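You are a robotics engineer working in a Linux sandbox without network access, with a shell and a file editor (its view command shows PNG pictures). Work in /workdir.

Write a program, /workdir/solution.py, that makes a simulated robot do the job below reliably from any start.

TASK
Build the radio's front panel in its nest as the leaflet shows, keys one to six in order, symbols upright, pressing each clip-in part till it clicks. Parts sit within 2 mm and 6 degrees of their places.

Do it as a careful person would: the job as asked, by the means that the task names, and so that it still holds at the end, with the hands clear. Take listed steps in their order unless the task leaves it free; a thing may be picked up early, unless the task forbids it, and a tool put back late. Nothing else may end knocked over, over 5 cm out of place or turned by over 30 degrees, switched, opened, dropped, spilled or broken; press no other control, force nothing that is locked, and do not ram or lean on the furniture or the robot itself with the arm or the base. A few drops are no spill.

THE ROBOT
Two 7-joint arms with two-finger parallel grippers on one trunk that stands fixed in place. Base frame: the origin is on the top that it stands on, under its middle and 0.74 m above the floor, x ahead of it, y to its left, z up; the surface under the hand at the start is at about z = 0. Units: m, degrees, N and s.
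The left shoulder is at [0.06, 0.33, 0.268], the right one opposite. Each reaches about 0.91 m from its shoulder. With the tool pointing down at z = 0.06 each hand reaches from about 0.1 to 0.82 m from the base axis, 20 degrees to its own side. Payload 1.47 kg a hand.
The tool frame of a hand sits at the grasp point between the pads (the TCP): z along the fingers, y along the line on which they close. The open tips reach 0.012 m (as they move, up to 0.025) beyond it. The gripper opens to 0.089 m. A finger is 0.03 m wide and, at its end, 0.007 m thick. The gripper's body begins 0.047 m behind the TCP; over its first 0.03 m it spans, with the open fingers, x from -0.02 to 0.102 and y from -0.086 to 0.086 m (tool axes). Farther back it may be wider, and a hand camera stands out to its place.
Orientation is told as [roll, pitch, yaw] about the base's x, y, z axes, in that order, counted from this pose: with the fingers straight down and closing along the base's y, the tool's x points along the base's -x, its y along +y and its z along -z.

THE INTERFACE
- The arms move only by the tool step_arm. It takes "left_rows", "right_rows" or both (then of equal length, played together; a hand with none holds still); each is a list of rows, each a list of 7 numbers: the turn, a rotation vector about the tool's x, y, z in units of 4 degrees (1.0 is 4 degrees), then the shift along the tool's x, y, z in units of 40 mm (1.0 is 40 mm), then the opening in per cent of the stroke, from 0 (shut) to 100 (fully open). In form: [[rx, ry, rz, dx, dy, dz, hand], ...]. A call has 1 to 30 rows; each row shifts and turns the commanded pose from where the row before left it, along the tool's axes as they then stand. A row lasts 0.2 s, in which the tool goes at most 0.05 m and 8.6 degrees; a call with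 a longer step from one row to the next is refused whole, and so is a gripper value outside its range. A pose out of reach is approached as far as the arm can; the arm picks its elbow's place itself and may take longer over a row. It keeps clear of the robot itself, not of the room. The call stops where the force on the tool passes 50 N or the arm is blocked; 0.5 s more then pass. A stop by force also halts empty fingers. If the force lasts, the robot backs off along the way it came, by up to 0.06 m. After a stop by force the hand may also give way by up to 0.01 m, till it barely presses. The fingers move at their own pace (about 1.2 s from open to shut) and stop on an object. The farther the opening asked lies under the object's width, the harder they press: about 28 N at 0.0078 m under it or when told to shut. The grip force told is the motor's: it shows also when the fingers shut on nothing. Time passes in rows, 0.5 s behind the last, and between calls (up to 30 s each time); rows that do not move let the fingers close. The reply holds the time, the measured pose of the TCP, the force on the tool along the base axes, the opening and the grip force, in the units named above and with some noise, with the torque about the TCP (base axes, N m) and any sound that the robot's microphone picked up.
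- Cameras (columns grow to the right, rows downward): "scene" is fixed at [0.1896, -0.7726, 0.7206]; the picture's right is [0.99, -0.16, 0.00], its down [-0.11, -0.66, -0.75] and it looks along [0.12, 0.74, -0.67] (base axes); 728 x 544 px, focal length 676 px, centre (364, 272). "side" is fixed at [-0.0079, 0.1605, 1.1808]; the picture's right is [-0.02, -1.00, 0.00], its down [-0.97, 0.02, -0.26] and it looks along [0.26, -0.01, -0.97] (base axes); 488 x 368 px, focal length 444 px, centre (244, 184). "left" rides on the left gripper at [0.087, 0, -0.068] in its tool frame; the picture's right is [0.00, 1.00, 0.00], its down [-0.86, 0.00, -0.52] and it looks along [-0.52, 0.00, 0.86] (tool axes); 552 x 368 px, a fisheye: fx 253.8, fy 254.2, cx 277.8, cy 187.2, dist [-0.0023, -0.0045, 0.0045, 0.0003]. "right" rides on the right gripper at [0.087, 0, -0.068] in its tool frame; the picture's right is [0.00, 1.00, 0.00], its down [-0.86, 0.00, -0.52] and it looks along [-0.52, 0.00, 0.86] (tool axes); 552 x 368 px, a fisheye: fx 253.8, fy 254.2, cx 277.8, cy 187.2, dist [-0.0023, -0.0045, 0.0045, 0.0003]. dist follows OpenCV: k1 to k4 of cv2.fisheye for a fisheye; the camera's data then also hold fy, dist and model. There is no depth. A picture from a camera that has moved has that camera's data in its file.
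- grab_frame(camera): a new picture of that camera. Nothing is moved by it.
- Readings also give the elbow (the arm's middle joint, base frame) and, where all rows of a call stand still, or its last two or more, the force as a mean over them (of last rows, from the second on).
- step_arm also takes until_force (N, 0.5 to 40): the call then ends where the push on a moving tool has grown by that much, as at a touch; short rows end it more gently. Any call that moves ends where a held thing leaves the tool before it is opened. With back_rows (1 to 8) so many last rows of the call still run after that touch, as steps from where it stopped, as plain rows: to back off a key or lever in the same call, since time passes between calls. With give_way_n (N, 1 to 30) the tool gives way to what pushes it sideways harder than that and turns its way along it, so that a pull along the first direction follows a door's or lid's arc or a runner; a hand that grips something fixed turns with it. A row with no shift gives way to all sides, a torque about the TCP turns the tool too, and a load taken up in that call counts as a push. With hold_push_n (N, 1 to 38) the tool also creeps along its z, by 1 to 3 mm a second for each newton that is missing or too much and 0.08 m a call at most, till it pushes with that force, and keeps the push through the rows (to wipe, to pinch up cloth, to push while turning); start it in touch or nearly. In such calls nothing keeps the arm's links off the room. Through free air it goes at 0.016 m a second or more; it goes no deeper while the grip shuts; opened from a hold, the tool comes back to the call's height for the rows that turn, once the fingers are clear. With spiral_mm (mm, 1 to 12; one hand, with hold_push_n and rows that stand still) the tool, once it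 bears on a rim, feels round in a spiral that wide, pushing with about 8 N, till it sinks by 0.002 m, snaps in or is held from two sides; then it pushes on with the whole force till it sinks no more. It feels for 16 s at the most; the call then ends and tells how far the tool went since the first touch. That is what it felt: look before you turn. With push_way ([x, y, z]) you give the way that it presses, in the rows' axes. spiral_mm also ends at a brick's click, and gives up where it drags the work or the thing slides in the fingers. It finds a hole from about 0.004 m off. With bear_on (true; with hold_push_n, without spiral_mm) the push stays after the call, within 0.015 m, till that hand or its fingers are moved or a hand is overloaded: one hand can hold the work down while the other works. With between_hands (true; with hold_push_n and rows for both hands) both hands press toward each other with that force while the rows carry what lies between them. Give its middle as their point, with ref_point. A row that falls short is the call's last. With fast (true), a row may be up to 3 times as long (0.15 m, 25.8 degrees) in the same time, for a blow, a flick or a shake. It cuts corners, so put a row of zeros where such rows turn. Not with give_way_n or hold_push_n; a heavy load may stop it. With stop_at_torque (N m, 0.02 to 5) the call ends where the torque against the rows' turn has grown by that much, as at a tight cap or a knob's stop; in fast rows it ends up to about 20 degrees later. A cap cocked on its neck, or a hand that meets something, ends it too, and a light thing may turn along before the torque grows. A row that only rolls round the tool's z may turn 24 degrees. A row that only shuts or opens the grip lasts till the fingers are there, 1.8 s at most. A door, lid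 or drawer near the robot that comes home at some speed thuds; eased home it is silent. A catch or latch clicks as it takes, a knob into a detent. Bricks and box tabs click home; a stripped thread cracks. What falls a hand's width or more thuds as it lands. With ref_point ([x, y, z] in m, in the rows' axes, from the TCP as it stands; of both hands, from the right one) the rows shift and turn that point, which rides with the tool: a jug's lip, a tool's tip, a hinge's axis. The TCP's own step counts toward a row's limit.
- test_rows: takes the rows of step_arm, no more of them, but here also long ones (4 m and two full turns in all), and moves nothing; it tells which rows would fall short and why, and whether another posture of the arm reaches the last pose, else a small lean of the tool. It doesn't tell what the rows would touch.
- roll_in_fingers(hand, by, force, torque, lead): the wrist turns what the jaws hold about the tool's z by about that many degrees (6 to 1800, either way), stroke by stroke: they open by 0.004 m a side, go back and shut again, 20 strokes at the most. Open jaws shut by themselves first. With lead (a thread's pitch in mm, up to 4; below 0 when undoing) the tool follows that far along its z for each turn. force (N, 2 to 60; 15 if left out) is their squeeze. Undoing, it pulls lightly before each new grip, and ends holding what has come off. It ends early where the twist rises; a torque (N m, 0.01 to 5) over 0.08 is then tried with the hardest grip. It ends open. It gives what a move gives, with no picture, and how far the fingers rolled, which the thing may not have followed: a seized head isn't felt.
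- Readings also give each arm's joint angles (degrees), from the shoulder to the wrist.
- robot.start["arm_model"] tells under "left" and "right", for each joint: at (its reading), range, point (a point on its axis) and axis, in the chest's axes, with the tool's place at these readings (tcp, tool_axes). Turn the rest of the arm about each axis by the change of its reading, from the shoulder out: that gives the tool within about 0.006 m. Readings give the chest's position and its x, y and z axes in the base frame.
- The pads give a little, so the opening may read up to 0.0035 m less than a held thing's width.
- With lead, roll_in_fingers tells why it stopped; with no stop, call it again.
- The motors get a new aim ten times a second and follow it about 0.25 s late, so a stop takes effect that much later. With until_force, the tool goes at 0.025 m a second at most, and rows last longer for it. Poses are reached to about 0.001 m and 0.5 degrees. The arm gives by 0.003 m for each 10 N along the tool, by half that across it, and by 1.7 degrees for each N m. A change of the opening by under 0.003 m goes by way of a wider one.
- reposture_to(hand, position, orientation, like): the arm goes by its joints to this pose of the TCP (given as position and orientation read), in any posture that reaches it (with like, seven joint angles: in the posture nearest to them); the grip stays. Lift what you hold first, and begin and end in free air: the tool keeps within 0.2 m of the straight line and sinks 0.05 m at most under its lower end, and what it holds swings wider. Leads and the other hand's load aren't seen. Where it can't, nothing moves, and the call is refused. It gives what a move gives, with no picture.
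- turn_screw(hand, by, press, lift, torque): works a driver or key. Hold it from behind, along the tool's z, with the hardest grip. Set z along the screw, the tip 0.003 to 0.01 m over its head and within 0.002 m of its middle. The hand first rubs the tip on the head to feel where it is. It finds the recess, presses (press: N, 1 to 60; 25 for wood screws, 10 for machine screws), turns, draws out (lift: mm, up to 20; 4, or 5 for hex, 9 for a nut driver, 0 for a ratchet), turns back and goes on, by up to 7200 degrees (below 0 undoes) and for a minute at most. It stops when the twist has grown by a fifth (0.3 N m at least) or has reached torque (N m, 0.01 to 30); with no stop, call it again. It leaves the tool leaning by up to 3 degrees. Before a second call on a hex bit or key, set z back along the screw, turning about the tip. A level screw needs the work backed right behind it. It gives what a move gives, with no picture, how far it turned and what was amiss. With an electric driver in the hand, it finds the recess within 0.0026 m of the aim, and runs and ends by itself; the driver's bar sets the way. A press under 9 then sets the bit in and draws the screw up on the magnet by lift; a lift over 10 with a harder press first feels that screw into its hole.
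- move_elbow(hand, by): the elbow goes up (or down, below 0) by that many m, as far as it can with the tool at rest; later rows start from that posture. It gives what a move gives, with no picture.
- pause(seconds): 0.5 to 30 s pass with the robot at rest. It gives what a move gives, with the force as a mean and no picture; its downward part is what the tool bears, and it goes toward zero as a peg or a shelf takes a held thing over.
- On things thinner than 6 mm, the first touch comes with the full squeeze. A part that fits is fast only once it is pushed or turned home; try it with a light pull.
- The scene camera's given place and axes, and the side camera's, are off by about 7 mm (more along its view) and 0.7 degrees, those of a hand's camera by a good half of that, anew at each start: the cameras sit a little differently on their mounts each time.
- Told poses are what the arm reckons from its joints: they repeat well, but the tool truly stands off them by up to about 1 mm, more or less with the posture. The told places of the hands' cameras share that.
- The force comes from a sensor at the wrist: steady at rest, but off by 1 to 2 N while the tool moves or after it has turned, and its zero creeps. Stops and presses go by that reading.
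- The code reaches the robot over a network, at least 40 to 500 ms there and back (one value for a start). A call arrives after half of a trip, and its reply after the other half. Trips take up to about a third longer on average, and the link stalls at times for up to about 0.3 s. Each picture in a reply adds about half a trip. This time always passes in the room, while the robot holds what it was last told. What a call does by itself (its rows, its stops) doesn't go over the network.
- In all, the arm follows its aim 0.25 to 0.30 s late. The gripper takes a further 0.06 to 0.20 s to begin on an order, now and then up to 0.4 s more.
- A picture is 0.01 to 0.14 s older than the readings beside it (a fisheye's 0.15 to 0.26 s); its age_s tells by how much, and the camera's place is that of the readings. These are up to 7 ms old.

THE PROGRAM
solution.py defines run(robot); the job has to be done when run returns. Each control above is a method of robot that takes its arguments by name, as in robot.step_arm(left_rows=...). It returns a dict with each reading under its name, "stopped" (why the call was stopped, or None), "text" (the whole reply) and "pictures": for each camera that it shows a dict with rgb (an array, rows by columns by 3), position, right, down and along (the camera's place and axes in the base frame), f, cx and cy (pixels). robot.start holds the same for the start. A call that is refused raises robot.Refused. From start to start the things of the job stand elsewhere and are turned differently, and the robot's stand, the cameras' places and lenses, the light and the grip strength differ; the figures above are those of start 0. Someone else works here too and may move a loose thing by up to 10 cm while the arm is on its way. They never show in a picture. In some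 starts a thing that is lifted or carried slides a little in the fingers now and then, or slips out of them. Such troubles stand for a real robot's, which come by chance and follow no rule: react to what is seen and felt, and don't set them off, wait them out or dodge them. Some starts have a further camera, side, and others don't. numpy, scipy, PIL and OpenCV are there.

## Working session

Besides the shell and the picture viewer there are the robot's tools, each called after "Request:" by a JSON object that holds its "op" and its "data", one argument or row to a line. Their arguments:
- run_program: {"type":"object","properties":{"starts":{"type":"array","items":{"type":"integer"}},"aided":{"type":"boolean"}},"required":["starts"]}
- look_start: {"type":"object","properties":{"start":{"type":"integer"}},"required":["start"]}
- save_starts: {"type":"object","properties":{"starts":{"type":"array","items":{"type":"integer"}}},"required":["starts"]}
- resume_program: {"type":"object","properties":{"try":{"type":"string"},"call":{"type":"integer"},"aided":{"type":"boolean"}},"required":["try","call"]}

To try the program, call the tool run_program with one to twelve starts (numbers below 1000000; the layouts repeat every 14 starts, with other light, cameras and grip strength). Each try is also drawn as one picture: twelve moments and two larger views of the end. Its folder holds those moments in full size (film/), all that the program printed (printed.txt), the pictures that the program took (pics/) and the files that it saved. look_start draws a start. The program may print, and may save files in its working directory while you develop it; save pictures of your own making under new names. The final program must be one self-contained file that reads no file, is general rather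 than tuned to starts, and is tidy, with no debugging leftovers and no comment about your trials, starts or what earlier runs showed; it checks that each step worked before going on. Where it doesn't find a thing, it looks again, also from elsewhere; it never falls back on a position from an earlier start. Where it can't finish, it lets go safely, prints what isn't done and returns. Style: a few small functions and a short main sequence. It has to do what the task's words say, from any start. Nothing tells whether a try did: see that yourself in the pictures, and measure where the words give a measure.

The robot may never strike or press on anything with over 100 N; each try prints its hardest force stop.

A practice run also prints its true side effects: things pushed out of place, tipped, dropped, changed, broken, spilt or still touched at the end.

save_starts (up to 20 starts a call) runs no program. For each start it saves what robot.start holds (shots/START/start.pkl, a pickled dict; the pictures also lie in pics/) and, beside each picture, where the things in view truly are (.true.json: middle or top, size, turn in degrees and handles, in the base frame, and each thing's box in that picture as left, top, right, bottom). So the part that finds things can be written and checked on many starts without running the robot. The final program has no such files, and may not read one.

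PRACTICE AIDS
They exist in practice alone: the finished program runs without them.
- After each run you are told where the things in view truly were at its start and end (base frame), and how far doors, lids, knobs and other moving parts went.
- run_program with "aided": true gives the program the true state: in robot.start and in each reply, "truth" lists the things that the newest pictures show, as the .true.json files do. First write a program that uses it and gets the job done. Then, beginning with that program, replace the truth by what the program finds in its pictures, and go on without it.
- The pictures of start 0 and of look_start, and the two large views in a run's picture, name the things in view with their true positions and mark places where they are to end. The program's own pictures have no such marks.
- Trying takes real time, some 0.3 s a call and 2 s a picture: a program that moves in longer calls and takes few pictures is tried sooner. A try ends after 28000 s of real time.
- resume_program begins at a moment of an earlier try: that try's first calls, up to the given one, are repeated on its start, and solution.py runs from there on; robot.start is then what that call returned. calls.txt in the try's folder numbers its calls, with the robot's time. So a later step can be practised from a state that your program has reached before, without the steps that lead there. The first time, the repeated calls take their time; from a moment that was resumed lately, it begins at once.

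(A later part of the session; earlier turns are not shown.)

View /workdir/v/a.png

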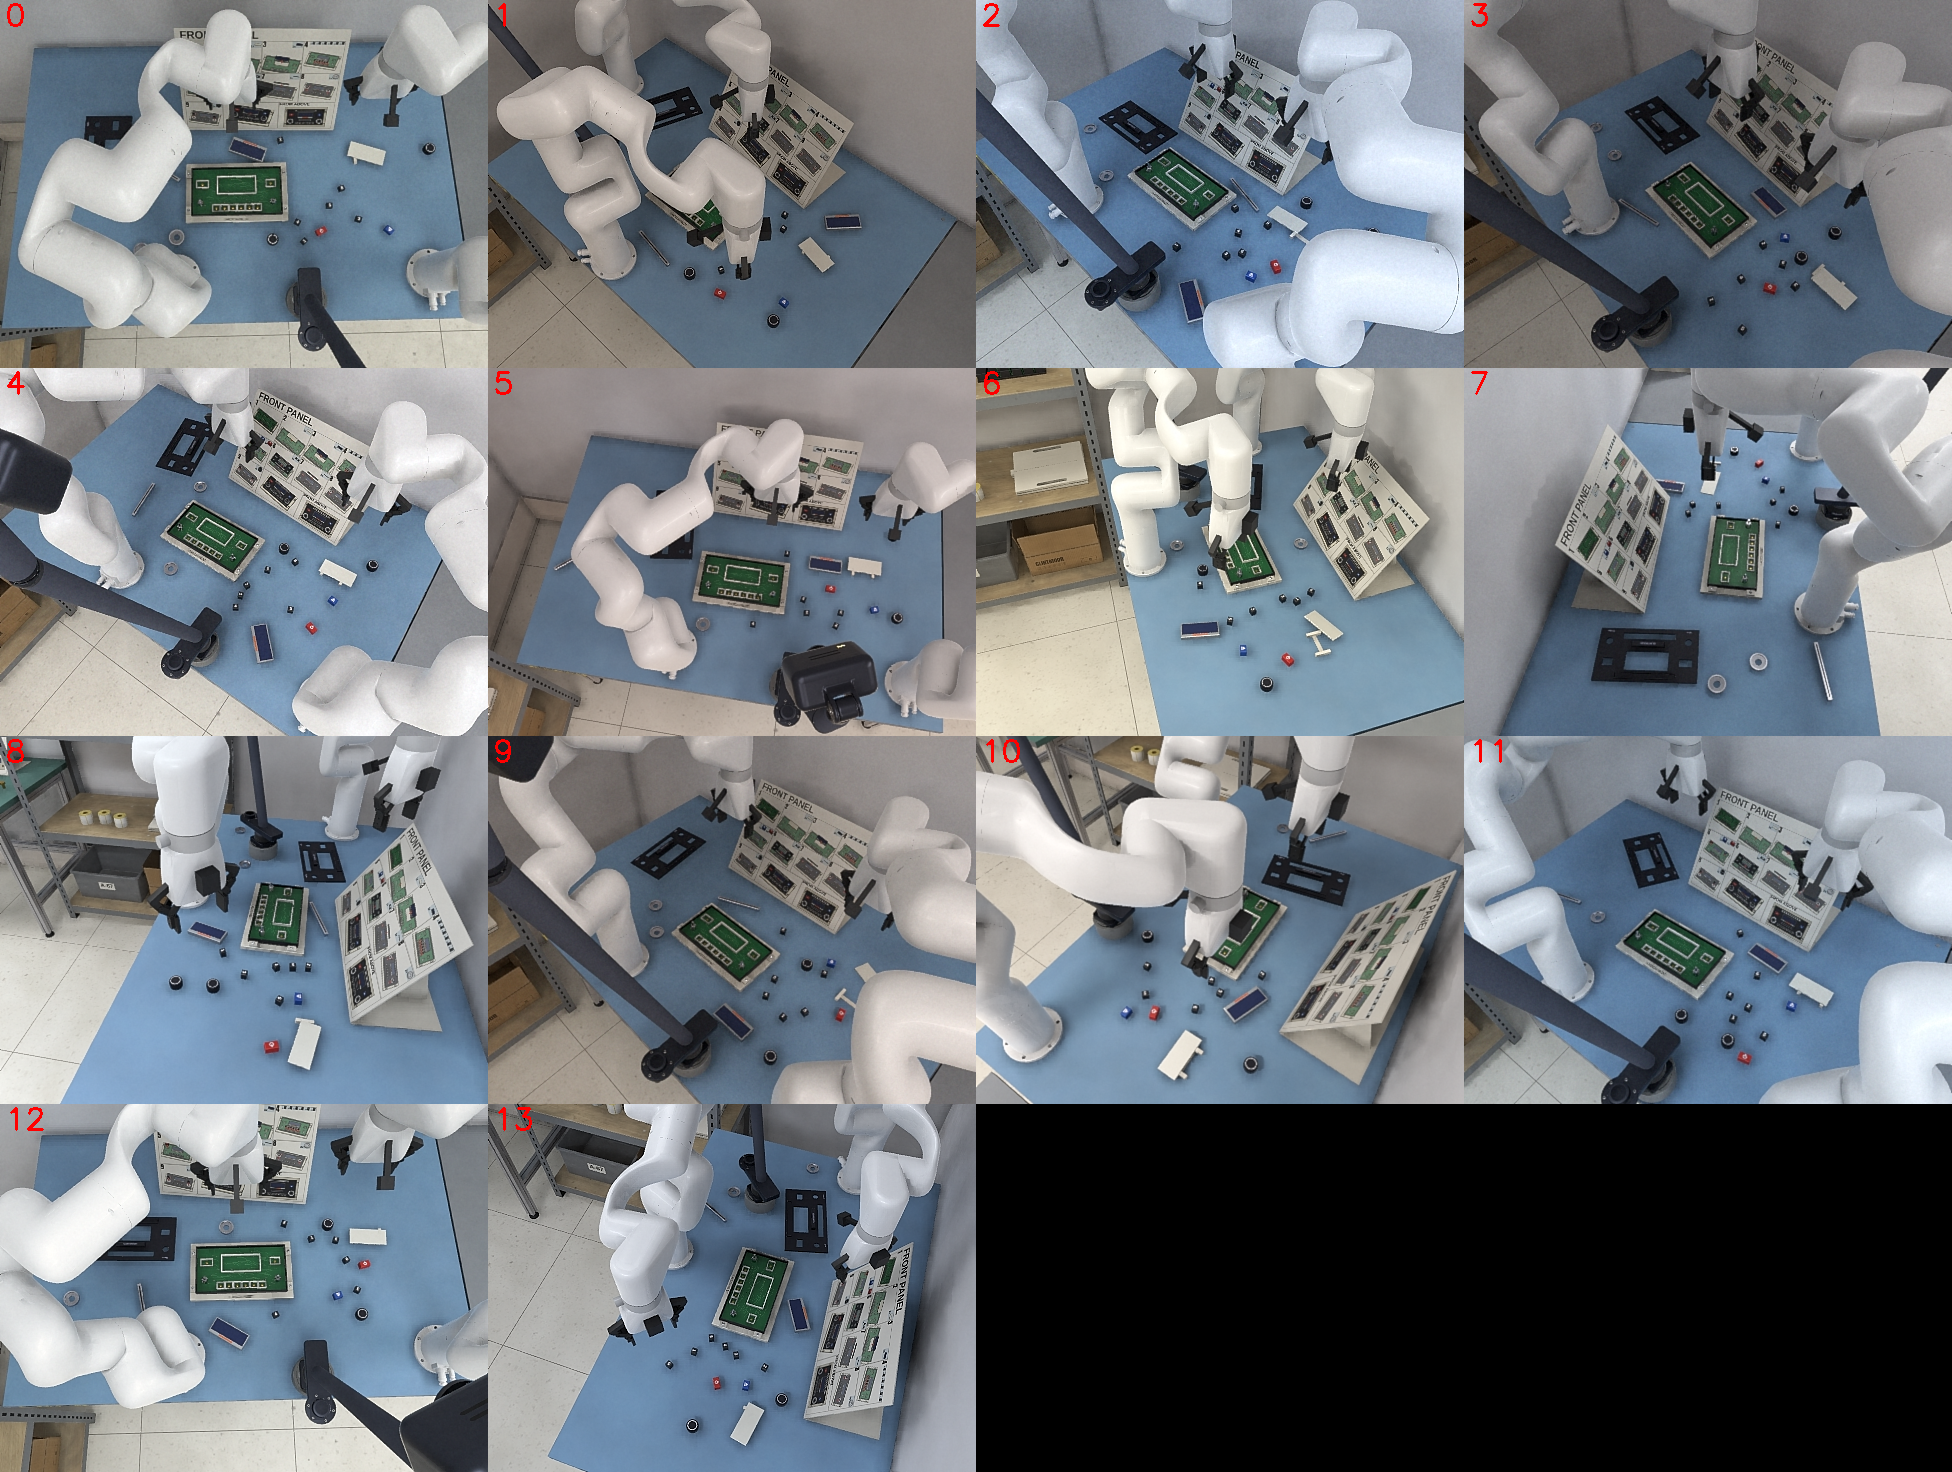

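View /workdir/v/b.png

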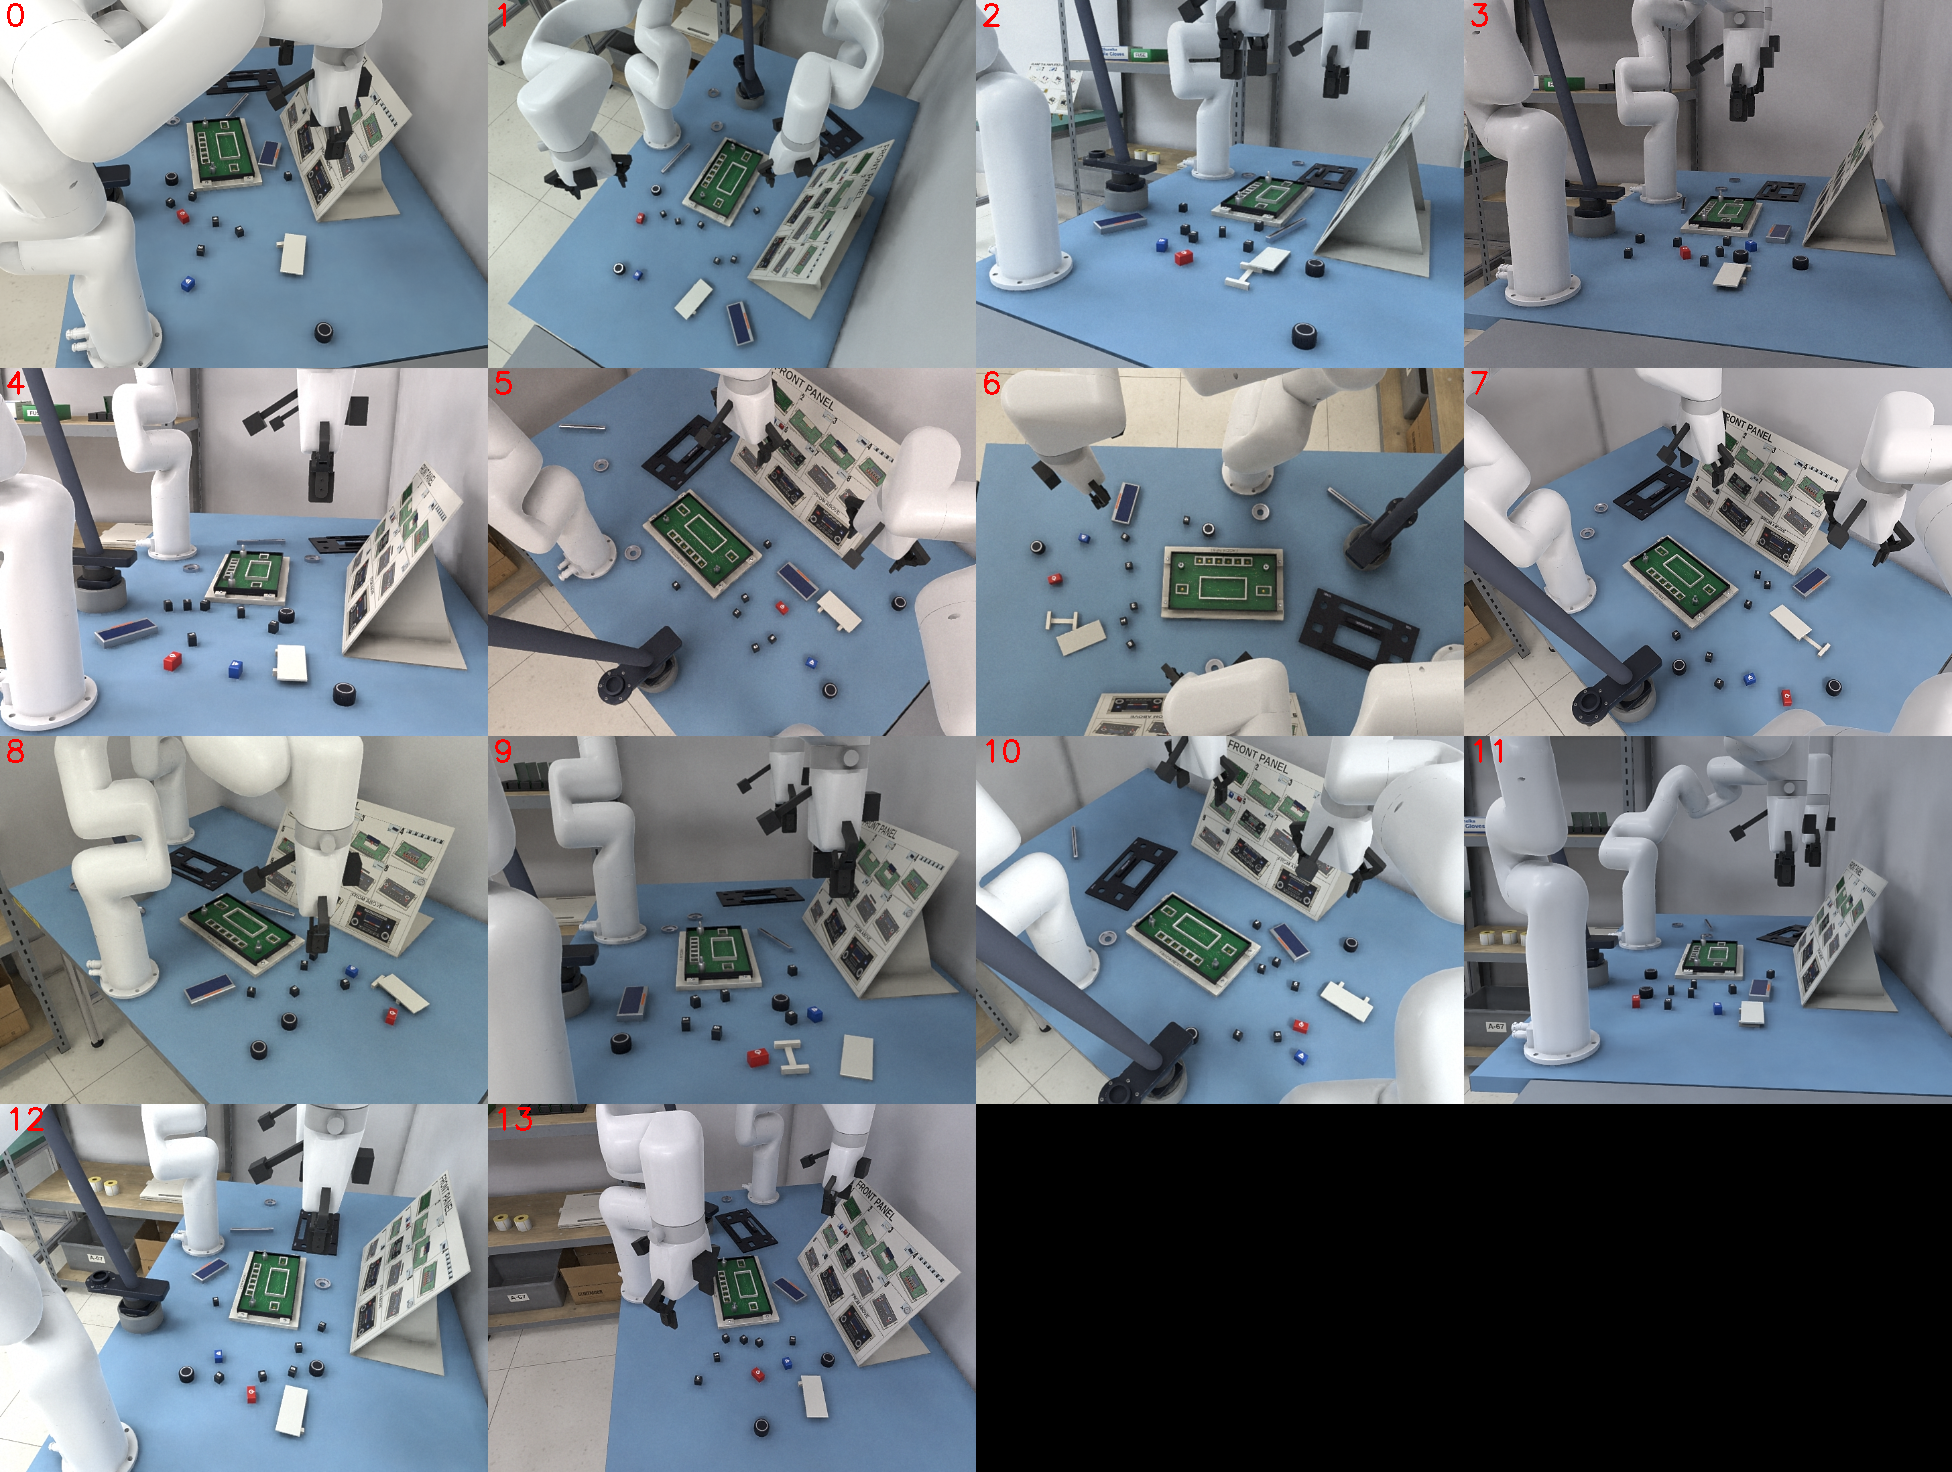

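```bash
cd /workdir; cat > tr.py <<'E'
import json,glob,pickle,sys
def truth(s):
    out={}
    for f in glob.glob(f'shots/{s}/pics/*.true.json'):
        for t in json.load(open(f))['things']:
            out[(t['name'],tuple(t.get('centre',t.get('top'))))]=t
    return sorted(out.values(),key=lambda t:t['name'])
if __name__=='__main__':
  for s in map(int,sys.argv[1:]):
    d=pickle.load(open(f'shots/{s}/start.pkl','rb'))
    print('==',s,d['left_position'],d['right_position'],d['left_orientation'],d['chest position'],d['chest axes'][0],list(d['pictures']))
    for t in truth(s):
        print('  ',t['name'][:18].ljust(18),t['centre'],t['yaw'],t['tilt'] or '', {k:v for k,v in t.items() if k not in('name','centre','yaw','tilt','box','size','foot_top_z')} or '', t['size'] if s<2 else '')
E
python3 tr.py $(seq 0 13)
```

```text
== 0 [0.4286, 0.1739, 0.2718] [0.4379, -0.1481, 0.2626] [0.0, 0.0, -0.1] [-0.0, -0.0, 0.268] [1.0, -0.0004, 0.0] ['scene', 'right', 'left', 'side']
   black bezel        [0.398, 0.531, 0.009] 180.0   [0.243, 0.132, 0.017]
   black fascia knob  [0.156, 0.078, 0.01] 6.0   [0.031, 0.031, 0.019]
   black fascia knob  [0.4, -0.369, 0.01] -71.0   [0.031, 0.031, 0.019]
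   blue eject key     [0.174, -0.232, 0.01] 47.0   [0.022, 0.016, 0.019]
   display            [0.408, 0.137, 0.007] 68.0   [0.1, 0.044, 0.014]
   number five key    [0.291, -0.115, 0.01] -72.0   [0.016, 0.014, 0.019]
   number four key    [0.2, 0.01, 0.01] -120.0   [0.016, 0.014, 0.019]
   number one key     [0.149, -0.005, 0.01] -47.0   [0.016, 0.014, 0.019]
   number six key     [0.244, -0.078, 0.01] -91.0   [0.016, 0.014, 0.019]
   number three key   [0.205, -0.154, 0.01] -109.0   [0.016, 0.014, 0.019]
   number two key     [0.434, 0.045, 0.01] -74.0   [0.016, 0.014, 0.019]
   red power key      [0.175, -0.052, 0.01] -65.0   [0.028, 0.016, 0.019]
   silver knob ring   [0.168, 0.331, 0.004] -47.0   [0.041, 0.041, 0.008]
   silver knob ring   [0.135, 0.424, 0.004] -3.0   [0.041, 0.041, 0.008]
   silver slot trim   [0.361, 0.382, 0.006] 56.0   [0.136, 0.01, 0.012]
   white light guide  [0.39, -0.192, 0.012] -108.0   [0.1, 0.044, 0.004]
== 1 [0.4585, -0.0613, 0.2354] [0.3979, -0.4855, 0.3075] [0.0, 0.1, 0.1] [-0.0001, 0.0003, 0.2681] [1.0, 0.0002, 0.0] ['scene', 'right', 'left', 'side']
   black bezel        [0.188, 0.206, 0.009] 20.0   [0.243, 0.132, 0.017]
   black fascia knob  [0.479, -0.537, 0.01] 165.0   [0.031, 0.031, 0.019]
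   black fascia knob  [0.269, -0.392, 0.01] -12.0   [0.031, 0.031, 0.019]
   blue eject key     [0.511, -0.491, 0.01] -45.0   [0.022, 0.016, 0.019]
   display            [0.709, -0.264, 0.007] 179.0   [0.1, 0.044, 0.014]
   number five key    [0.42, -0.291, 0.01] 37.0   [0.016, 0.014, 0.019]
   number four key    [0.353, -0.388, 0.01] -72.0   [0.016, 0.014, 0.019]
   number one key     [0.389, -0.352, 0.01] -96.0   [0.016, 0.014, 0.019]
   number six key     [0.547, -0.23, 0.01] -40.0   [0.016, 0.014, 0.019]
   number three key   [0.537, -0.275, 0.01] -133.0   [0.016, 0.014, 0.019]
   number two key     [0.426, -0.12, 0.01] -76.0   [0.016, 0.014, 0.019]
   red power key      [0.347, -0.455, 0.01] -30.0   [0.028, 0.016, 0.019]
   silver knob ring   [-0.065, -0.116, 0.004] 173.0   [0.041, 0.041, 0.008]
   silver knob ring   [0.085, -0.146, 0.004] 110.0   [0.041, 0.041, 0.008]
   silver slot trim   [0.171, -0.307, 0.006] -54.0   [0.136, 0.01, 0.012]
   white light guide  [0.616, -0.361, 0.012] -58.0   [0.1, 0.044, 0.004]
== 2 [0.4298, 0.171, 0.2729] [0.3582, -0.1581, 0.3251] [-0.1, 0.0, 0.0] [0.0, -0.0, 0.268] [1.0, -0.0004, 0.0] ['scene', 'right', 'left', 'side']
   black bezel        [0.367, 0.465, 0.009] -90.0   
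   black fascia knob  [0.512, -0.306, 0.01] 180.0   
   black fascia knob  [0.479, -0.122, 0.01] 3.0   
   blue eject key     [0.206, -0.164, 0.01] -74.0   
   display            [0.067, -0.109, 0.007] 60.0   
   number five key    [0.348, -0.095, 0.01] -93.0   
   number four key    [0.278, -0.057, 0.01] -66.0   
   number one key     [0.139, 0.024, 0.01] -176.0   
   number six key     [0.239, -0.105, 0.01] -83.0   
   number three key   [0.207, -0.082, 0.01] -92.0   
   number two key     [0.331, 0.004, 0.01] -98.0   
   red power key      [0.267, -0.188, 0.01] -117.0   
   silver knob ring   [0.164, 0.352, 0.004] -138.0   
   silver knob ring   [0.251, 0.559, 0.004] -37.0   
   silver slot trim   [0.386, 0.02, 0.006] -105.0   
   white light guide  [0.4, -0.118, 0.008] -89.0 7  
== 3 [0.3615, 0.1508, 0.3335] [0.3748, -0.1141, 0.2974] [0.0, 0.0, 0.0] [0.0002, -0.0001, 0.268] [1.0, 0.0, 0.0] ['scene', 'right', 'left', 'side']
   black bezel        [0.405, 0.502, 0.009] -93.0   
   black fascia knob  [0.374, -0.112, 0.01] -27.0   
   black fascia knob  [0.494, -0.121, 0.01] 104.0   
   blue eject key     [0.386, -0.048, 0.01] -49.0   
   display            [0.436, 0.058, 0.007] -94.0   
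   number five key    [0.145, -0.145, 0.01] -84.0   
   number four key    [0.224, -0.057, 0.01] -96.0   
   number one key     [0.135, -0.052, 0.01] 68.0   
   number six key     [0.327, -0.095, 0.01] -64.0   
   number three key   [0.307, -0.152, 0.01] 89.0   
   number two key     [0.329, -0.026, 0.01] -99.0   
   red power key      [0.259, -0.117, 0.01] -60.0   
   silver knob ring   [0.215, 0.478, 0.004] 163.0   
   silver knob ring   [0.233, 0.619, 0.004] -136.0   
   silver slot trim   [0.15, 0.259, 0.006] -76.0   
   white light guide  [0.371, -0.213, 0.012] -91.0   
== 4 [0.4274, 0.1773, 0.2619] [0.4194, -0.1952, 0.2872] [0.0, 0.0, -0.1] [0.0, 0.0002, 0.2681] [1.0, -0.0004, 0.0] ['scene', 'right', 'left', 'side']
   black bezel        [0.548, 0.467, 0.009] 13.0   
   black fascia knob  [0.374, -0.029, 0.01] 151.0   
   black fascia knob  [0.466, -0.271, 0.01] -47.0   
   blue eject key     [0.306, -0.227, 0.01] -99.0   
   display            [0.098, -0.128, 0.007] -136.0   
   number five key    [0.219, -0.143, 0.01] -69.0   
   number four key    [0.142, -0.014, 0.01] -58.0   
   number one key     [0.179, -0.006, 0.01] -161.0   
   number six key     [0.288, -0.026, 0.01] -75.0   
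   number three key   [0.354, -0.079, 0.01] -111.0   
   number two key     [0.214, -0.003, 0.01] -111.0   
   red power key      [0.204, -0.216, 0.01] -108.0   
   silver knob ring   [0.137, 0.212, 0.004] -174.0   
   silver knob ring   [0.426, 0.321, 0.004] -35.0   
   silver slot trim   [0.284, 0.441, 0.006] -168.0   
   white light guide  [0.39, -0.199, 0.012] -87.0   
== 5 [0.3763, 0.1081, 0.3539] [0.4243, -0.1853, 0.2769] [0.1, 0.1, -0.1] [0.0001, -0.0, 0.2679] [1.0, -0.0004, 0.0] ['scene', 'right', 'left', 'side']
   black bezel        [0.451, 0.414, 0.009] 7.0   
   black fascia knob  [0.244, -0.296, 0.01] 149.0   
   black fascia knob  [0.512, -0.277, 0.01] 121.0   
   blue eject key     [0.26, -0.229, 0.01] -71.0   
   display            [0.382, -0.075, 0.007] 89.0   
   number five key    [0.235, -0.132, 0.01] -95.0   
   number four key    [0.161, 0.119, 0.01] -89.0   
   number one key     [0.4, 0.046, 0.01] -94.0   
   number six key     [0.259, -0.019, 0.01] -103.0   
   number three key   [0.194, -0.12, 0.01] -110.0   
   number two key     [0.219, -0.033, 0.01] -84.0   
   red power key      [0.305, -0.096, 0.01] -93.0   
   silver knob ring   [0.14, 0.263, 0.004] -141.0   
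   silver knob ring   [0.242, 0.541, 0.004] -147.0   
   silver slot trim   [0.284, 0.692, 0.006] 132.0   
   white light guide  [0.394, -0.193, 0.012] -91.0   
== 6 [0.5029, -0.0085, 0.2588] [0.3946, -0.429, 0.3049] [0.0, 0.0, 0.0] [-0.0, -0.0, 0.2679] [1.0, 0.0002, 0.0] ['scene', 'right', 'left', 'side']
   black bezel        [0.155, 0.124, 0.009] -66.0   
   black fascia knob  [0.233, -0.286, 0.01] 106.0   
   black fascia knob  [0.551, -0.53, 0.01] -168.0   
   blue eject key     [0.458, -0.472, 0.01] -61.0   
   display            [0.331, -0.471, 0.007] 33.0   
   number five key    [0.387, -0.408, 0.01] -76.0   
   number four key    [0.254, -0.339, 0.01] 36.0   
   number one key     [0.517, -0.262, 0.01] -121.0   
   number six key     [0.539, -0.213, 0.01] -10.0   
   number three key   [0.478, -0.272, 0.01] -30.0   
   number two key     [0.425, -0.35, 0.01] -33.0   
   red power key      [0.568, -0.443, 0.01] -24.0   
   silver knob ring   [0.44, -0.047, 0.004] -89.0   
   silver knob ring   [0.112, -0.234, 0.004] 83.0   
   silver slot trim   [-0.056, -0.095, 0.006] 96.0   
   white light guide  [0.609, -0.3, 0.007] -21.0 14  
== 7 [0.36, 0.1544, 0.3203] [0.4212, -0.1926, 0.3069] [0.0, 0.0, 0.0] [-0.0001, -0.0002, 0.2679] [1.0, -0.0004, 0.0] ['scene', 'right', 'left', 'side']
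   black bezel        [0.473, 0.49, 0.009] 5.0   
   black fascia knob  [0.117, -0.019, 0.01] 96.0   
   black fascia knob  [0.321, -0.288, 0.01] 62.0   
   blue eject key     [0.207, -0.148, 0.01] -23.0   
   display            [0.521, -0.084, 0.007] -4.0   
   number five key    [0.152, -0.108, 0.01] -81.0   
   number four key    [0.166, 0.046, 0.01] -96.0   
   number one key     [0.181, -0.048, 0.01] -151.0   
   number six key     [0.441, 0.031, 0.01] -58.0   
   number three key   [0.432, -0.009, 0.01] -48.0   
   number two key     [0.351, -0.015, 0.01] -73.0   
   red power key      [0.231, -0.23, 0.01] -131.0   
   silver knob ring   [0.21, 0.479, 0.004] -124.0   
   silver knob ring   [0.301, 0.542, 0.004] -37.0   
   silver slot trim   [0.062, 0.483, 0.006] -80.0   
   white light guide  [0.387, -0.118, 0.008] -98.0 6  
== 8 [0.4628, -0.0032, 0.3281] [0.4266, -0.4782, 0.2665] [0.0, 0.0, 0.0] [0.0, 0.0, 0.268] [1.0, 0.0002, 0.0] ['scene', 'right', 'left', 'side']
   black bezel        [0.154, 0.129, 0.009] -37.0   
   black fascia knob  [0.343, -0.518, 0.01] -27.0   
   black fascia knob  [0.402, -0.451, 0.01] 173.0   
   blue eject key     [0.544, -0.312, 0.01] 140.0   
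   display            [0.239, -0.369, 0.007] 30.0   
   number five key    [0.465, -0.261, 0.01] -126.0   
   number four key    [0.442, -0.294, 0.01] -7.0   
   number one key     [0.327, -0.376, 0.01] -15.0   
   number six key     [0.523, -0.35, 0.01] -69.0   
   number three key   [0.416, -0.372, 0.01] -51.0   
   number two key     [0.488, -0.231, 0.01] -47.0   
   red power key      [0.602, -0.435, 0.01] -115.0   
   silver knob ring   [-0.173, 0.023, 0.004] 67.0   
   silver knob ring   [0.026, -0.097, 0.004] 27.0   
   silver slot trim   [0.368, -0.084, 0.006] -25.0   
   white light guide  [0.637, -0.375, 0.012] -57.0   
== 9 [0.4536, 0.2926, 0.2657] [0.4446, -0.1278, 0.256] [0.0, 0.0, 0.0] [-0.0, 0.0, 0.2681] [1.0, -0.0004, 0.0] ['scene', 'right', 'left', 'side']
   black bezel        [0.435, 0.588, 0.009] -174.0   
   black fascia knob  [0.127, -0.139, 0.01] -123.0   
   black fascia knob  [0.392, -0.042, 0.01] -166.0   
   blue eject key     [0.442, -0.087, 0.01] -68.0   
   display            [0.131, -0.014, 0.007] 89.0   
   number five key    [0.275, -0.125, 0.01] -106.0   
   number four key    [0.241, -0.025, 0.01] -64.0   
   number one key     [0.226, -0.095, 0.01] -93.0   
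   number six key     [0.401, -0.093, 0.01] -62.0   
   number three key   [0.295, -0.008, 0.01] -76.0   
   number two key     [0.436, 0.079, 0.01] -70.0   
   red power key      [0.332, -0.194, 0.01] -165.0   
   silver knob ring   [0.179, 0.341, 0.004] -157.0   
   silver knob ring   [0.243, 0.425, 0.004] 20.0   
   silver slot trim   [0.426, 0.248, 0.006] 114.0   
   white light guide  [0.481, -0.195, 0.002] -110.0   
== 10 [0.4036, 0.2262, 0.3253] [0.3835, -0.0769, 0.2906] [0.1, 0.0, 0.0] [0.0001, -0.0, 0.2679] [1.0, -0.0004, 0.0] ['scene', 'right', 'left', 'side']
   black bezel        [0.363, 0.444, 0.009] -169.0   
   black fascia knob  [0.502, -0.125, 0.01] -22.0   
   black fascia knob  [0.104, 0.015, 0.01] 176.0   
   blue eject key     [0.202, -0.18, 0.01] -90.0   
   display            [0.422, -0.01, 0.007] -111.0   
   number five key    [0.209, -0.12, 0.01] -138.0   
   number four key    [0.32, -0.004, 0.01] -74.0   
   number one key     [0.163, -0.057, 0.01] 96.0   
   number six key     [0.329, -0.085, 0.01] -70.0   
   number three key   [0.355, -0.019, 0.01] -86.0   
   number two key     [0.415, 0.078, 0.01] -93.0   
   red power key      [0.256, -0.145, 0.01] -70.0   
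   silver knob ring   [0.196, 0.613, 0.004] 1.0   
   silver knob ring   [0.167, 0.327, 0.004] 166.0   
   silver slot trim   [0.341, 0.655, 0.006] -126.0   
   white light guide  [0.364, -0.189, 0.012] -90.0   
== 11 [0.5584, 0.3166, 0.2564] [0.4456, -0.1263, 0.2719] [0.0, 0.0, 0.0] [-0.0001, -0.0, 0.268] [1.0, -0.0004, 0.0] ['scene', 'right', 'left', 'side']
   black bezel        [0.533, 0.469, 0.009] 55.0   
   black fascia knob  [0.146, 0.037, 0.01] -94.0   
   black fascia knob  [0.158, -0.086, 0.01] -113.0   
   blue eject key     [0.319, -0.163, 0.01] -80.0   
   display            [0.408, -0.045, 0.007] 84.0   
   number five key    [0.216, -0.147, 0.01] -91.0   
   number four key    [0.257, -0.026, 0.01] -83.0   
   number one key     [0.211, -0.067, 0.01] -82.0   
   number six key     [0.346, -0.051, 0.01] -71.0   
   number three key   [0.256, -0.08, 0.01] -83.0   
   number two key     [0.436, 0.057, 0.01] -126.0   
   red power key      [0.147, -0.138, 0.01] -78.0   
   silver knob ring   [0.253, 0.423, 0.004] -168.0   
   silver knob ring   [0.142, 0.567, 0.004] -100.0   
   silver slot trim   [0.248, 0.571, 0.006] 102.0   
   white light guide  [0.388, -0.181, 0.012] -91.0   
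== 12 [0.3505, 0.1741, 0.3325] [0.3812, -0.0897, 0.3484] [0.1, 0.0, -0.1] [0.0001, 0.0, 0.2679] [1.0, 0.0, 0.0] ['scene', 'right', 'left', 'side']
   black bezel        [0.392, 0.472, 0.009] -92.0   
   black fascia knob  [0.417, -0.076, 0.01] -120.0   
   black fascia knob  [0.156, -0.143, 0.01] -125.0   
   blue eject key     [0.209, -0.085, 0.01] 107.0   
   display            [0.115, 0.205, 0.007] -122.0   
   number five key    [0.369, -0.094, 0.01] -107.0   
   number four key    [0.161, 0.083, 0.01] -66.0   
   number one key     [0.375, -0.027, 0.01] -73.0   
   number six key     [0.309, -0.117, 0.01] -64.0   
   number three key   [0.223, -0.138, 0.01] 62.0   
   number two key     [0.423, 0.046, 0.01] -113.0   
   red power key      [0.295, -0.165, 0.01] -77.0   
   silver knob ring   [0.419, 0.208, 0.004] -74.0   
   silver knob ring   [0.221, 0.624, 0.004] -122.0   
   silver slot trim   [0.189, 0.431, 0.006] 12.0   
   white light guide  [0.377, -0.184, 0.012] -94.0   
== 13 [0.4628, 0.0069, 0.258] [0.4076, -0.494, 0.2761] [0.0, 0.0, 0.0] [0.0, 0.0, 0.268] [1.0, 0.0, 0.0] ['scene', 'right', 'left', 'side']
   black bezel        [0.13, 0.096, 0.009] 150.0   
   black fascia knob  [0.569, -0.488, 0.01] -12.0   
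   black fascia knob  [0.608, -0.255, 0.01] -52.0   
   blue eject key     [0.534, -0.32, 0.01] -38.0   
   display            [0.414, -0.093, 0.007] 163.0   
   number five key    [0.394, -0.478, 0.01] -155.0   
   number four key    [0.411, -0.322, 0.01] -15.0   
   number one key     [0.388, -0.403, 0.01] -44.0   
   number six key     [0.372, -0.345, 0.01] -21.0   
   number three key   [0.447, -0.307, 0.01] -16.0   
   number two key     [0.512, -0.253, 0.01] -58.0   
   red power key      [0.495, -0.387, 0.01] -15.0   
   silver knob ring   [-0.069, -0.06, 0.004] -172.0   
   silver knob ring   [-0.046, 0.225, 0.004] 177.0   
   silver slot trim   [-0.037, -0.155, 0.006] 17.0   
   white light guide  [0.624, -0.362, 0.012] -55.0   
```

Request:
{"op": "look_start", "data": {
  "start": 6
}}

```text
t: 0.0
left_position: [0.5029, -0.0085, 0.2588]
left_orientation: [0.0, 0.0, 0.0]
left_contact_force: [0.0, 0.0, 0.0]
left_moment: [0.0, 0.0, 0.0]
left_finger_gap: 0.0887
left_grasp_force: 0.1
left_joint angles: [21.4, 16.9, 18.8, 91.4, -5.6, 72.7, -138.8]
left_elbow: [0.177, 0.266, 0.5341]
right_position: [0.3946, -0.429, 0.3049]
right_orientation: [0.0, 0.0, 0.0]
right_contact_force: [0.0, 0.0, 0.0]
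right_moment: [0.0, 0.0, 0.0]
right_finger_gap: 0.0887
right_grasp_force: 0.1
right_joint angles: [-55.9, -30.7, 31.0, 128.2, 15.5, 79.1, 148.4]
right_elbow: [0.0201, -0.2232, 0.5429]
chest position: [-0.0, -0.0, 0.2679]
chest axes: [[1.0, 0.0002, 0.0], [-0.0002, 1.0, 0.0], [0.0, 0.0, 1.0]]
pictures: runs/002_start6/pics/000_scene.png, runs/002_start6/pics/000_right.png, runs/002_start6/pics/000_left.png, runs/002_start6/pics/000_side.png
```

View /workdir/runs/002_start6/pics/000_scene.png

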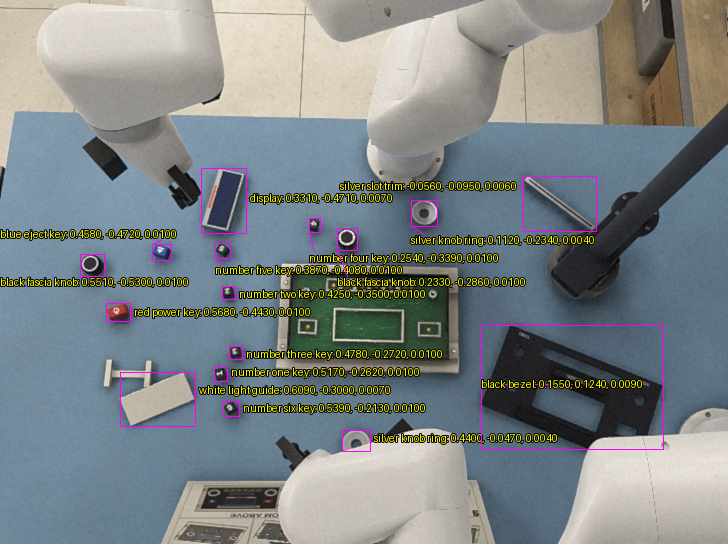

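```bash
cd /workdir; python3 -c "
import pickle
for s in range(14):
    d=pickle.load(open(f'shots/{s}/start.pkl','rb'))
    print(s,d['arm_model']['left']['point'][0],d['arm_model']['right']['point'][0],d['left_joint angles'],d['right_joint angles'])
    for c in ('scene','side'):
        p=d['pictures'][c]; print('    ',c,p['position'],p['along'],p['f'])
    for c in ('left','right'):
        p=d['pictures'][c]; print('    ',c,(p['position']-d[c+'_position']).round(4),p['along'],p['right'],p['f'],p['fy'],p['cx'],p['cy'],p['dist'],p['rgb'].shape)
"
```

```text
0 [0.06, 0.33, 0.0] [0.06, -0.33, 0.0] [39.0, -15.3, -14.5, 125.0, -4.0, 69.9, -153.6] [83.4, -18.3, -51.7, 122.3, -15.2, 70.0, -141.6]
     scene [ 0.1896 -0.7726  0.7206] [ 0.1213  0.7362 -0.6658] 675.6
     side [-0.0079  0.1605  1.1808] [ 0.2571 -0.0053 -0.9664] 443.5
     left [-0.0859  0.0002  0.0683] [ 0.5177 -0.0027 -0.8555] [ 0.0014  1.     -0.0022] 253.8 254.2 277.8 187.2 [-0.0023 -0.0045  0.0045  0.0003] (368, 552, 3)
     right [-0.0869  0.      0.0675] [ 0.5178 -0.0023 -0.8555] [ 1.0e-04  1.0e+00 -2.7e-03] 253.8 254.2 277.8 187.2 [-0.0023 -0.0045  0.0045  0.0003] (368, 552, 3)
1 [0.06, 0.33, 0.0] [0.06, -0.33, 0.0] [34.1, 17.2, 12.0, 94.2, -3.7, 69.1, -132.9] [-61.7, -24.7, 30.3, 124.2, 12.4, 77.8, 143.7]
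     scene [ 0.8562 -0.3239  0.9942] [-0.477   0.146  -0.8667] 542.4
     side [ 0.3524 -0.9407  1.2587] [ 0.037   0.5528 -0.8325] 499.1
     left [-0.0875 -0.0005  0.0681] [ 5.158e-01  5.000e-04 -8.567e-01] [-1.6e-03  1.0e+00 -3.0e-04] 253.8 254.2 277.8 187.2 [-0.0023 -0.0045  0.0045  0.0003] (368, 552, 3)
     right [-0.0861 -0.0005  0.0678] [ 0.5161 -0.0017 -0.8566] [ 0.0014  1.     -0.0011] 253.8 254.2 277.8 187.2 [-0.0023 -0.0045  0.0045  0.0003] (368, 552, 3)
2 [0.06, 0.33, 0.0] [0.06, -0.33, 0.0] [39.1, -14.9, -14.3, 124.5, -3.8, 69.9, -153.4] [60.5, -29.1, -23.6, 125.7, -11.3, 81.5, -138.6]
     scene [ 0.6252 -0.7728  0.3525] [-0.423   0.8564 -0.296 ] 654.3
     side [-0.2213 -0.4774  0.914 ] [ 0.4815  0.467  -0.7416] 435.9
     left [-0.0868 -0.0006  0.0683] [ 0.5164 -0.0016 -0.8563] [ 6.0e-04  1.0e+00 -1.6e-03] 253.8 254.2 277.8 187.2 [-0.0023 -0.0045  0.0045  0.0003] (368, 552, 3)
     right [-0.086   0.0005  0.0676] [ 0.5154 -0.0013 -0.8569] [ 1.3e-03  1.0e+00 -6.0e-04] 253.8 254.2 277.8 187.2 [-0.0023 -0.0045  0.0045  0.0003] (368, 552, 3)
3 [0.06, 0.33, 0.0] [0.06, -0.33, 0.0] [61.5, -27.7, -23.8, 123.3, -10.9, 82.5, -138.3] [58.0, -20.3, -20.1, 124.4, -7.1, 74.8, -139.1]
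     scene [ 0.527  -1.0703  0.375 ] [-0.216   0.9507 -0.2223] 747.3
     side [-0.1101 -0.3227  0.8902] [ 0.4063  0.475  -0.7806] 400.4
     left [-0.0861  0.0007  0.0684] [ 5.171e-01 -1.000e-04 -8.560e-01] [4.e-04 1.e+00 1.e-04] 253.8 254.2 277.8 187.2 [-0.0023 -0.0045  0.0045  0.0003] (368, 552, 3)
     right [-0.0871 -0.0002  0.0677] [ 5.174e-01  6.000e-04 -8.558e-01] [3.e-04 1.e+00 8.e-04] 253.8 254.2 277.8 187.2 [-0.0023 -0.0045  0.0045  0.0003] (368, 552, 3)
4 [0.06, 0.33, 0.0] [0.06, -0.33, 0.0] [38.8, -15.5, -14.7, 126.9, -4.2, 68.1, -153.9] [80.5, -30.4, -48.7, 124.7, -22.9, 77.5, -138.8]
     scene [ 0.3952 -0.8961  0.4173] [-0.1237  0.9426 -0.3101] 747.3
     side [-0.19   -0.2778  1.0571] [ 0.4054  0.2738 -0.8722] 406.5
     left [-0.086   0.0008  0.0681] [ 0.518  -0.0018 -0.8554] [ 2.5e-03  1.0e+00 -6.0e-04] 253.8 254.2 277.8 187.2 [-0.0023 -0.0045  0.0045  0.0003] (368, 552, 3)
     right [-0.0871 -0.0001  0.0675] [ 0.5172 -0.001  -0.8559] [ 8.e-04  1.e+00 -6.e-04] 253.8 254.2 277.8 187.2 [-0.0023 -0.0045  0.0045  0.0003] (368, 552, 3)
5 [0.06, 0.33, 0.0] [0.06, -0.33, 0.0] [60.3, -19.0, -20.7, 114.0, -6.7, 84.0, -138.7] [81.4, -27.8, -50.0, 124.9, -21.7, 75.0, -139.1]
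     scene [-0.0212 -0.2892  1.015 ] [ 0.3095  0.3242 -0.8939] 669.4
     side [-0.2477  0.1133  1.4403] [ 0.3995  0.0615 -0.9147] 505.5
     left [-0.0869 -0.0011  0.0682] [ 0.516   0.0015 -0.8566] [1.0e-04 1.0e+00 1.9e-03] 253.8 254.2 277.8 187.2 [-0.0023 -0.0045  0.0045  0.0003] (368, 552, 3)
     right [-0.0861  0.0004  0.0677] [ 5.172e-01 -7.000e-04 -8.559e-01] [ 9.e-04  1.e+00 -3.e-04] 253.8 254.2 277.8 187.2 [-0.0023 -0.0045  0.0045  0.0003] (368, 552, 3)
6 [0.06, 0.33, 0.0] [0.06, -0.33, 0.0] [21.4, 16.9, 18.8, 91.4, -5.6, 72.7, -138.8] [-55.9, -30.7, 31.0, 128.2, 15.5, 79.1, 148.4]
     scene [ 0.4741 -0.0015  1.1445] [-0.1891 -0.1962 -0.9622] 747.3
     side [ 0.7467 -1.1104  1.1012] [-0.3354  0.6088 -0.719 ] 505.5
     left [-0.0861 -0.0008  0.0682] [ 0.518   0.0012 -0.8554] [2.0e-04 1.0e+00 1.4e-03] 253.8 254.2 277.8 187.2 [-0.0023 -0.0045  0.0045  0.0003] (368, 552, 3)
     right [-0.0864  0.0006  0.0676] [ 0.5182  0.001  -0.8552] [2.0e-04 1.0e+00 1.3e-03] 253.8 254.2 277.8 187.2 [-0.0023 -0.0045  0.0045  0.0003] (368, 552, 3)
7 [0.06, 0.33, 0.0] [0.06, -0.33, 0.0] [61.5, -28.7, -24.3, 126.1, -11.6, 80.7, -138.1] [81.9, -30.3, -48.5, 121.3, -22.7, 80.6, -138.2]
     scene [-0.1593 -0.3893  0.8805] [ 0.4856  0.4786 -0.7315] 635.9
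     side [0.2884 0.8371 0.88  ] [ 0.0656 -0.6093 -0.7902] 386.6
     left [-0.0858 -0.0001  0.0682] [ 0.5176  0.0016 -0.8556] [-0.0011  1.      0.0013] 253.8 254.2 277.8 187.2 [-0.0023 -0.0045  0.0045  0.0003] (368, 552, 3)
     right [-0.0871  0.0008  0.0674] [ 0.5197 -0.0025 -0.8544] [ 4.4e-03  1.0e+00 -2.0e-04] 253.8 254.2 277.8 187.2 [-0.0023 -0.0045  0.0045  0.0003] (368, 552, 3)
8 [0.06, 0.33, 0.0] [0.06, -0.33, 0.0] [27.5, 8.9, 13.5, 90.0, -2.1, 81.3, -138.9] [-72.3, -22.3, 43.8, 126.0, 16.2, 71.4, 143.9]
     scene [ 0.3493 -1.0334  0.7117] [-0.0248  0.7999 -0.5996] 675.8
     side [ 0.8833 -0.696   0.7111] [-0.608   0.4216 -0.6727] 370.8
     left [-0.0857  0.      0.068 ] [ 0.5168 -0.0015 -0.8561] [-5.0e-04  1.0e+00 -2.1e-03] 253.8 254.2 277.8 187.2 [-0.0023 -0.0045  0.0045  0.0003] (368, 552, 3)
     right [-0.0868  0.0007  0.0678] [ 0.5154  0.0017 -0.857 ] [-2.0e-04  1.0e+00  1.9e-03] 253.8 254.2 277.8 187.2 [-0.0023 -0.0045  0.0045  0.0003] (368, 552, 3)
9 [0.06, 0.33, 0.0] [0.06, -0.33, 0.0] [74.9, -33.1, -57.1, 125.3, -28.2, 76.0, -150.0] [46.7, -8.1, -18.1, 120.7, -2.7, 67.0, -150.1]
     scene [ 0.2444 -0.7969  0.4453] [ 0.0708  0.9299 -0.3609] 716.5
     side [-0.2099 -0.3329  0.9617] [ 0.4589  0.4475 -0.7675] 413.9
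     left [-0.086   0.0007  0.0683] [ 5.173e-01 -7.000e-04 -8.559e-01] [ 9.e-04  1.e+00 -3.e-04] 253.8 254.2 277.8 187.2 [-0.0023 -0.0045  0.0045  0.0003] (368, 552, 3)
     right [-0.0872  0.0001  0.0676] [ 5.176e-01 -6.000e-04 -8.557e-01] [2.3e-03 1.0e+00 7.0e-04] 253.8 254.2 277.8 187.2 [-0.0023 -0.0045  0.0045  0.0003] (368, 552, 3)
10 [0.06, 0.33, 0.0] [0.06, -0.33, 0.0] [83.1, -40.3, -47.1, 122.0, -28.4, 88.2, -135.3] [42.1, -13.1, -3.6, 120.3, -1.0, 72.8, -141.2]
     scene [-0.1731 -0.2849  0.8535] [ 0.5071  0.4025 -0.7621] 680.0
     side [ 0.5899 -0.3861  0.8532] [-0.3354  0.5132 -0.79  ] 391.0
     left [-0.0861  0.0005  0.0682] [ 0.5173 -0.001  -0.8558] [ 1.2e-03  1.0e+00 -4.0e-04] 253.8 254.2 277.8 187.2 [-0.0023 -0.0045  0.0045  0.0003] (368, 552, 3)
     right [-0.0869 -0.0001  0.0676] [ 0.5174 -0.0027 -0.8557] [-0.0012  1.     -0.0038] 253.8 254.2 277.8 187.2 [-0.0023 -0.0045  0.0045  0.0003] (368, 552, 3)
11 [0.06, 0.33, 0.0] [0.06, -0.33, 0.0] [110.5, -50.8, -80.6, 103.1, -49.9, 88.8, -143.4] [46.9, -8.3, -17.9, 118.2, -2.7, 69.6, -149.9]
     scene [ 0.3745 -1.1071  0.4039] [-0.0732  0.973  -0.2188] 747.3
     side [-0.1683 -0.2612  0.8793] [ 0.5231  0.3764 -0.7647] 401.7
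     left [-0.087  -0.0006  0.0681] [ 5.179e-01 -1.000e-04 -8.555e-01] [-2.e-04  1.e+00 -3.e-04] 253.8 254.2 277.8 187.2 [-0.0023 -0.0045  0.0045  0.0003] (368, 552, 3)
     right [-0.086   0.0001  0.0679] [ 5.183e-01  6.000e-04 -8.552e-01] [-0.e+00  1.e+00  7.e-04] 253.8 254.2 277.8 187.2 [-0.0023 -0.0045  0.0045  0.0003] (368, 552, 3)
12 [0.06, 0.33, 0.0] [0.06, -0.33, 0.0] [61.7, -32.7, -24.7, 126.4, -13.2, 84.1, -138.1] [46.2, -15.1, -8.0, 112.7, -2.1, 82.3, -141.2]
     scene [ 0.3685 -0.5979  0.6496] [-0.1493  0.7536 -0.6402] 579.7
     side [-0.1123  0.1729  1.0827] [ 0.3053 -0.0063 -0.9522] 423.8
     left [-0.0863 -0.0003  0.0683] [ 0.5163  0.0014 -0.8564] [7.0e-04 1.0e+00 2.1e-03] 253.8 254.2 277.8 187.2 [-0.0023 -0.0045  0.0045  0.0003] (368, 552, 3)
     right [-0.086   0.0005  0.0677] [ 5.175e-01  2.000e-04 -8.557e-01] [-4.e-04  1.e+00 -0.e+00] 253.8 254.2 277.8 187.2 [-0.0023 -0.0045  0.0045  0.0003] (368, 552, 3)
13 [0.06, 0.33, 0.0] [0.06, -0.33, 0.0] [24.7, 8.2, 15.0, 102.4, -2.2, 69.8, -139.6] [-69.3, -23.4, 37.6, 126.8, 14.8, 72.7, 141.7]
     scene [ 0.7279 -0.8105  0.7242] [-0.4285  0.5947 -0.6802] 539.7
     side [ 0.901  -0.5482  1.2691] [-0.4406  0.2212 -0.87  ] 499.2
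     left [-0.0863  0.0008  0.0682] [ 5.172e-01  2.000e-04 -8.559e-01] [0.0013 1.     0.0011] 253.8 254.2 277.8 187.2 [-0.0023 -0.0045  0.0045  0.0003] (368, 552, 3)
     right [-0.0871 -0.0003  0.0676] [ 5.172e-01 -1.000e-04 -8.558e-01] [0.0041 1.     0.0023] 253.8 254.2 277.8 187.2 [-0.0023 -0.0045  0.0045  0.0003] (368, 552, 3)
```

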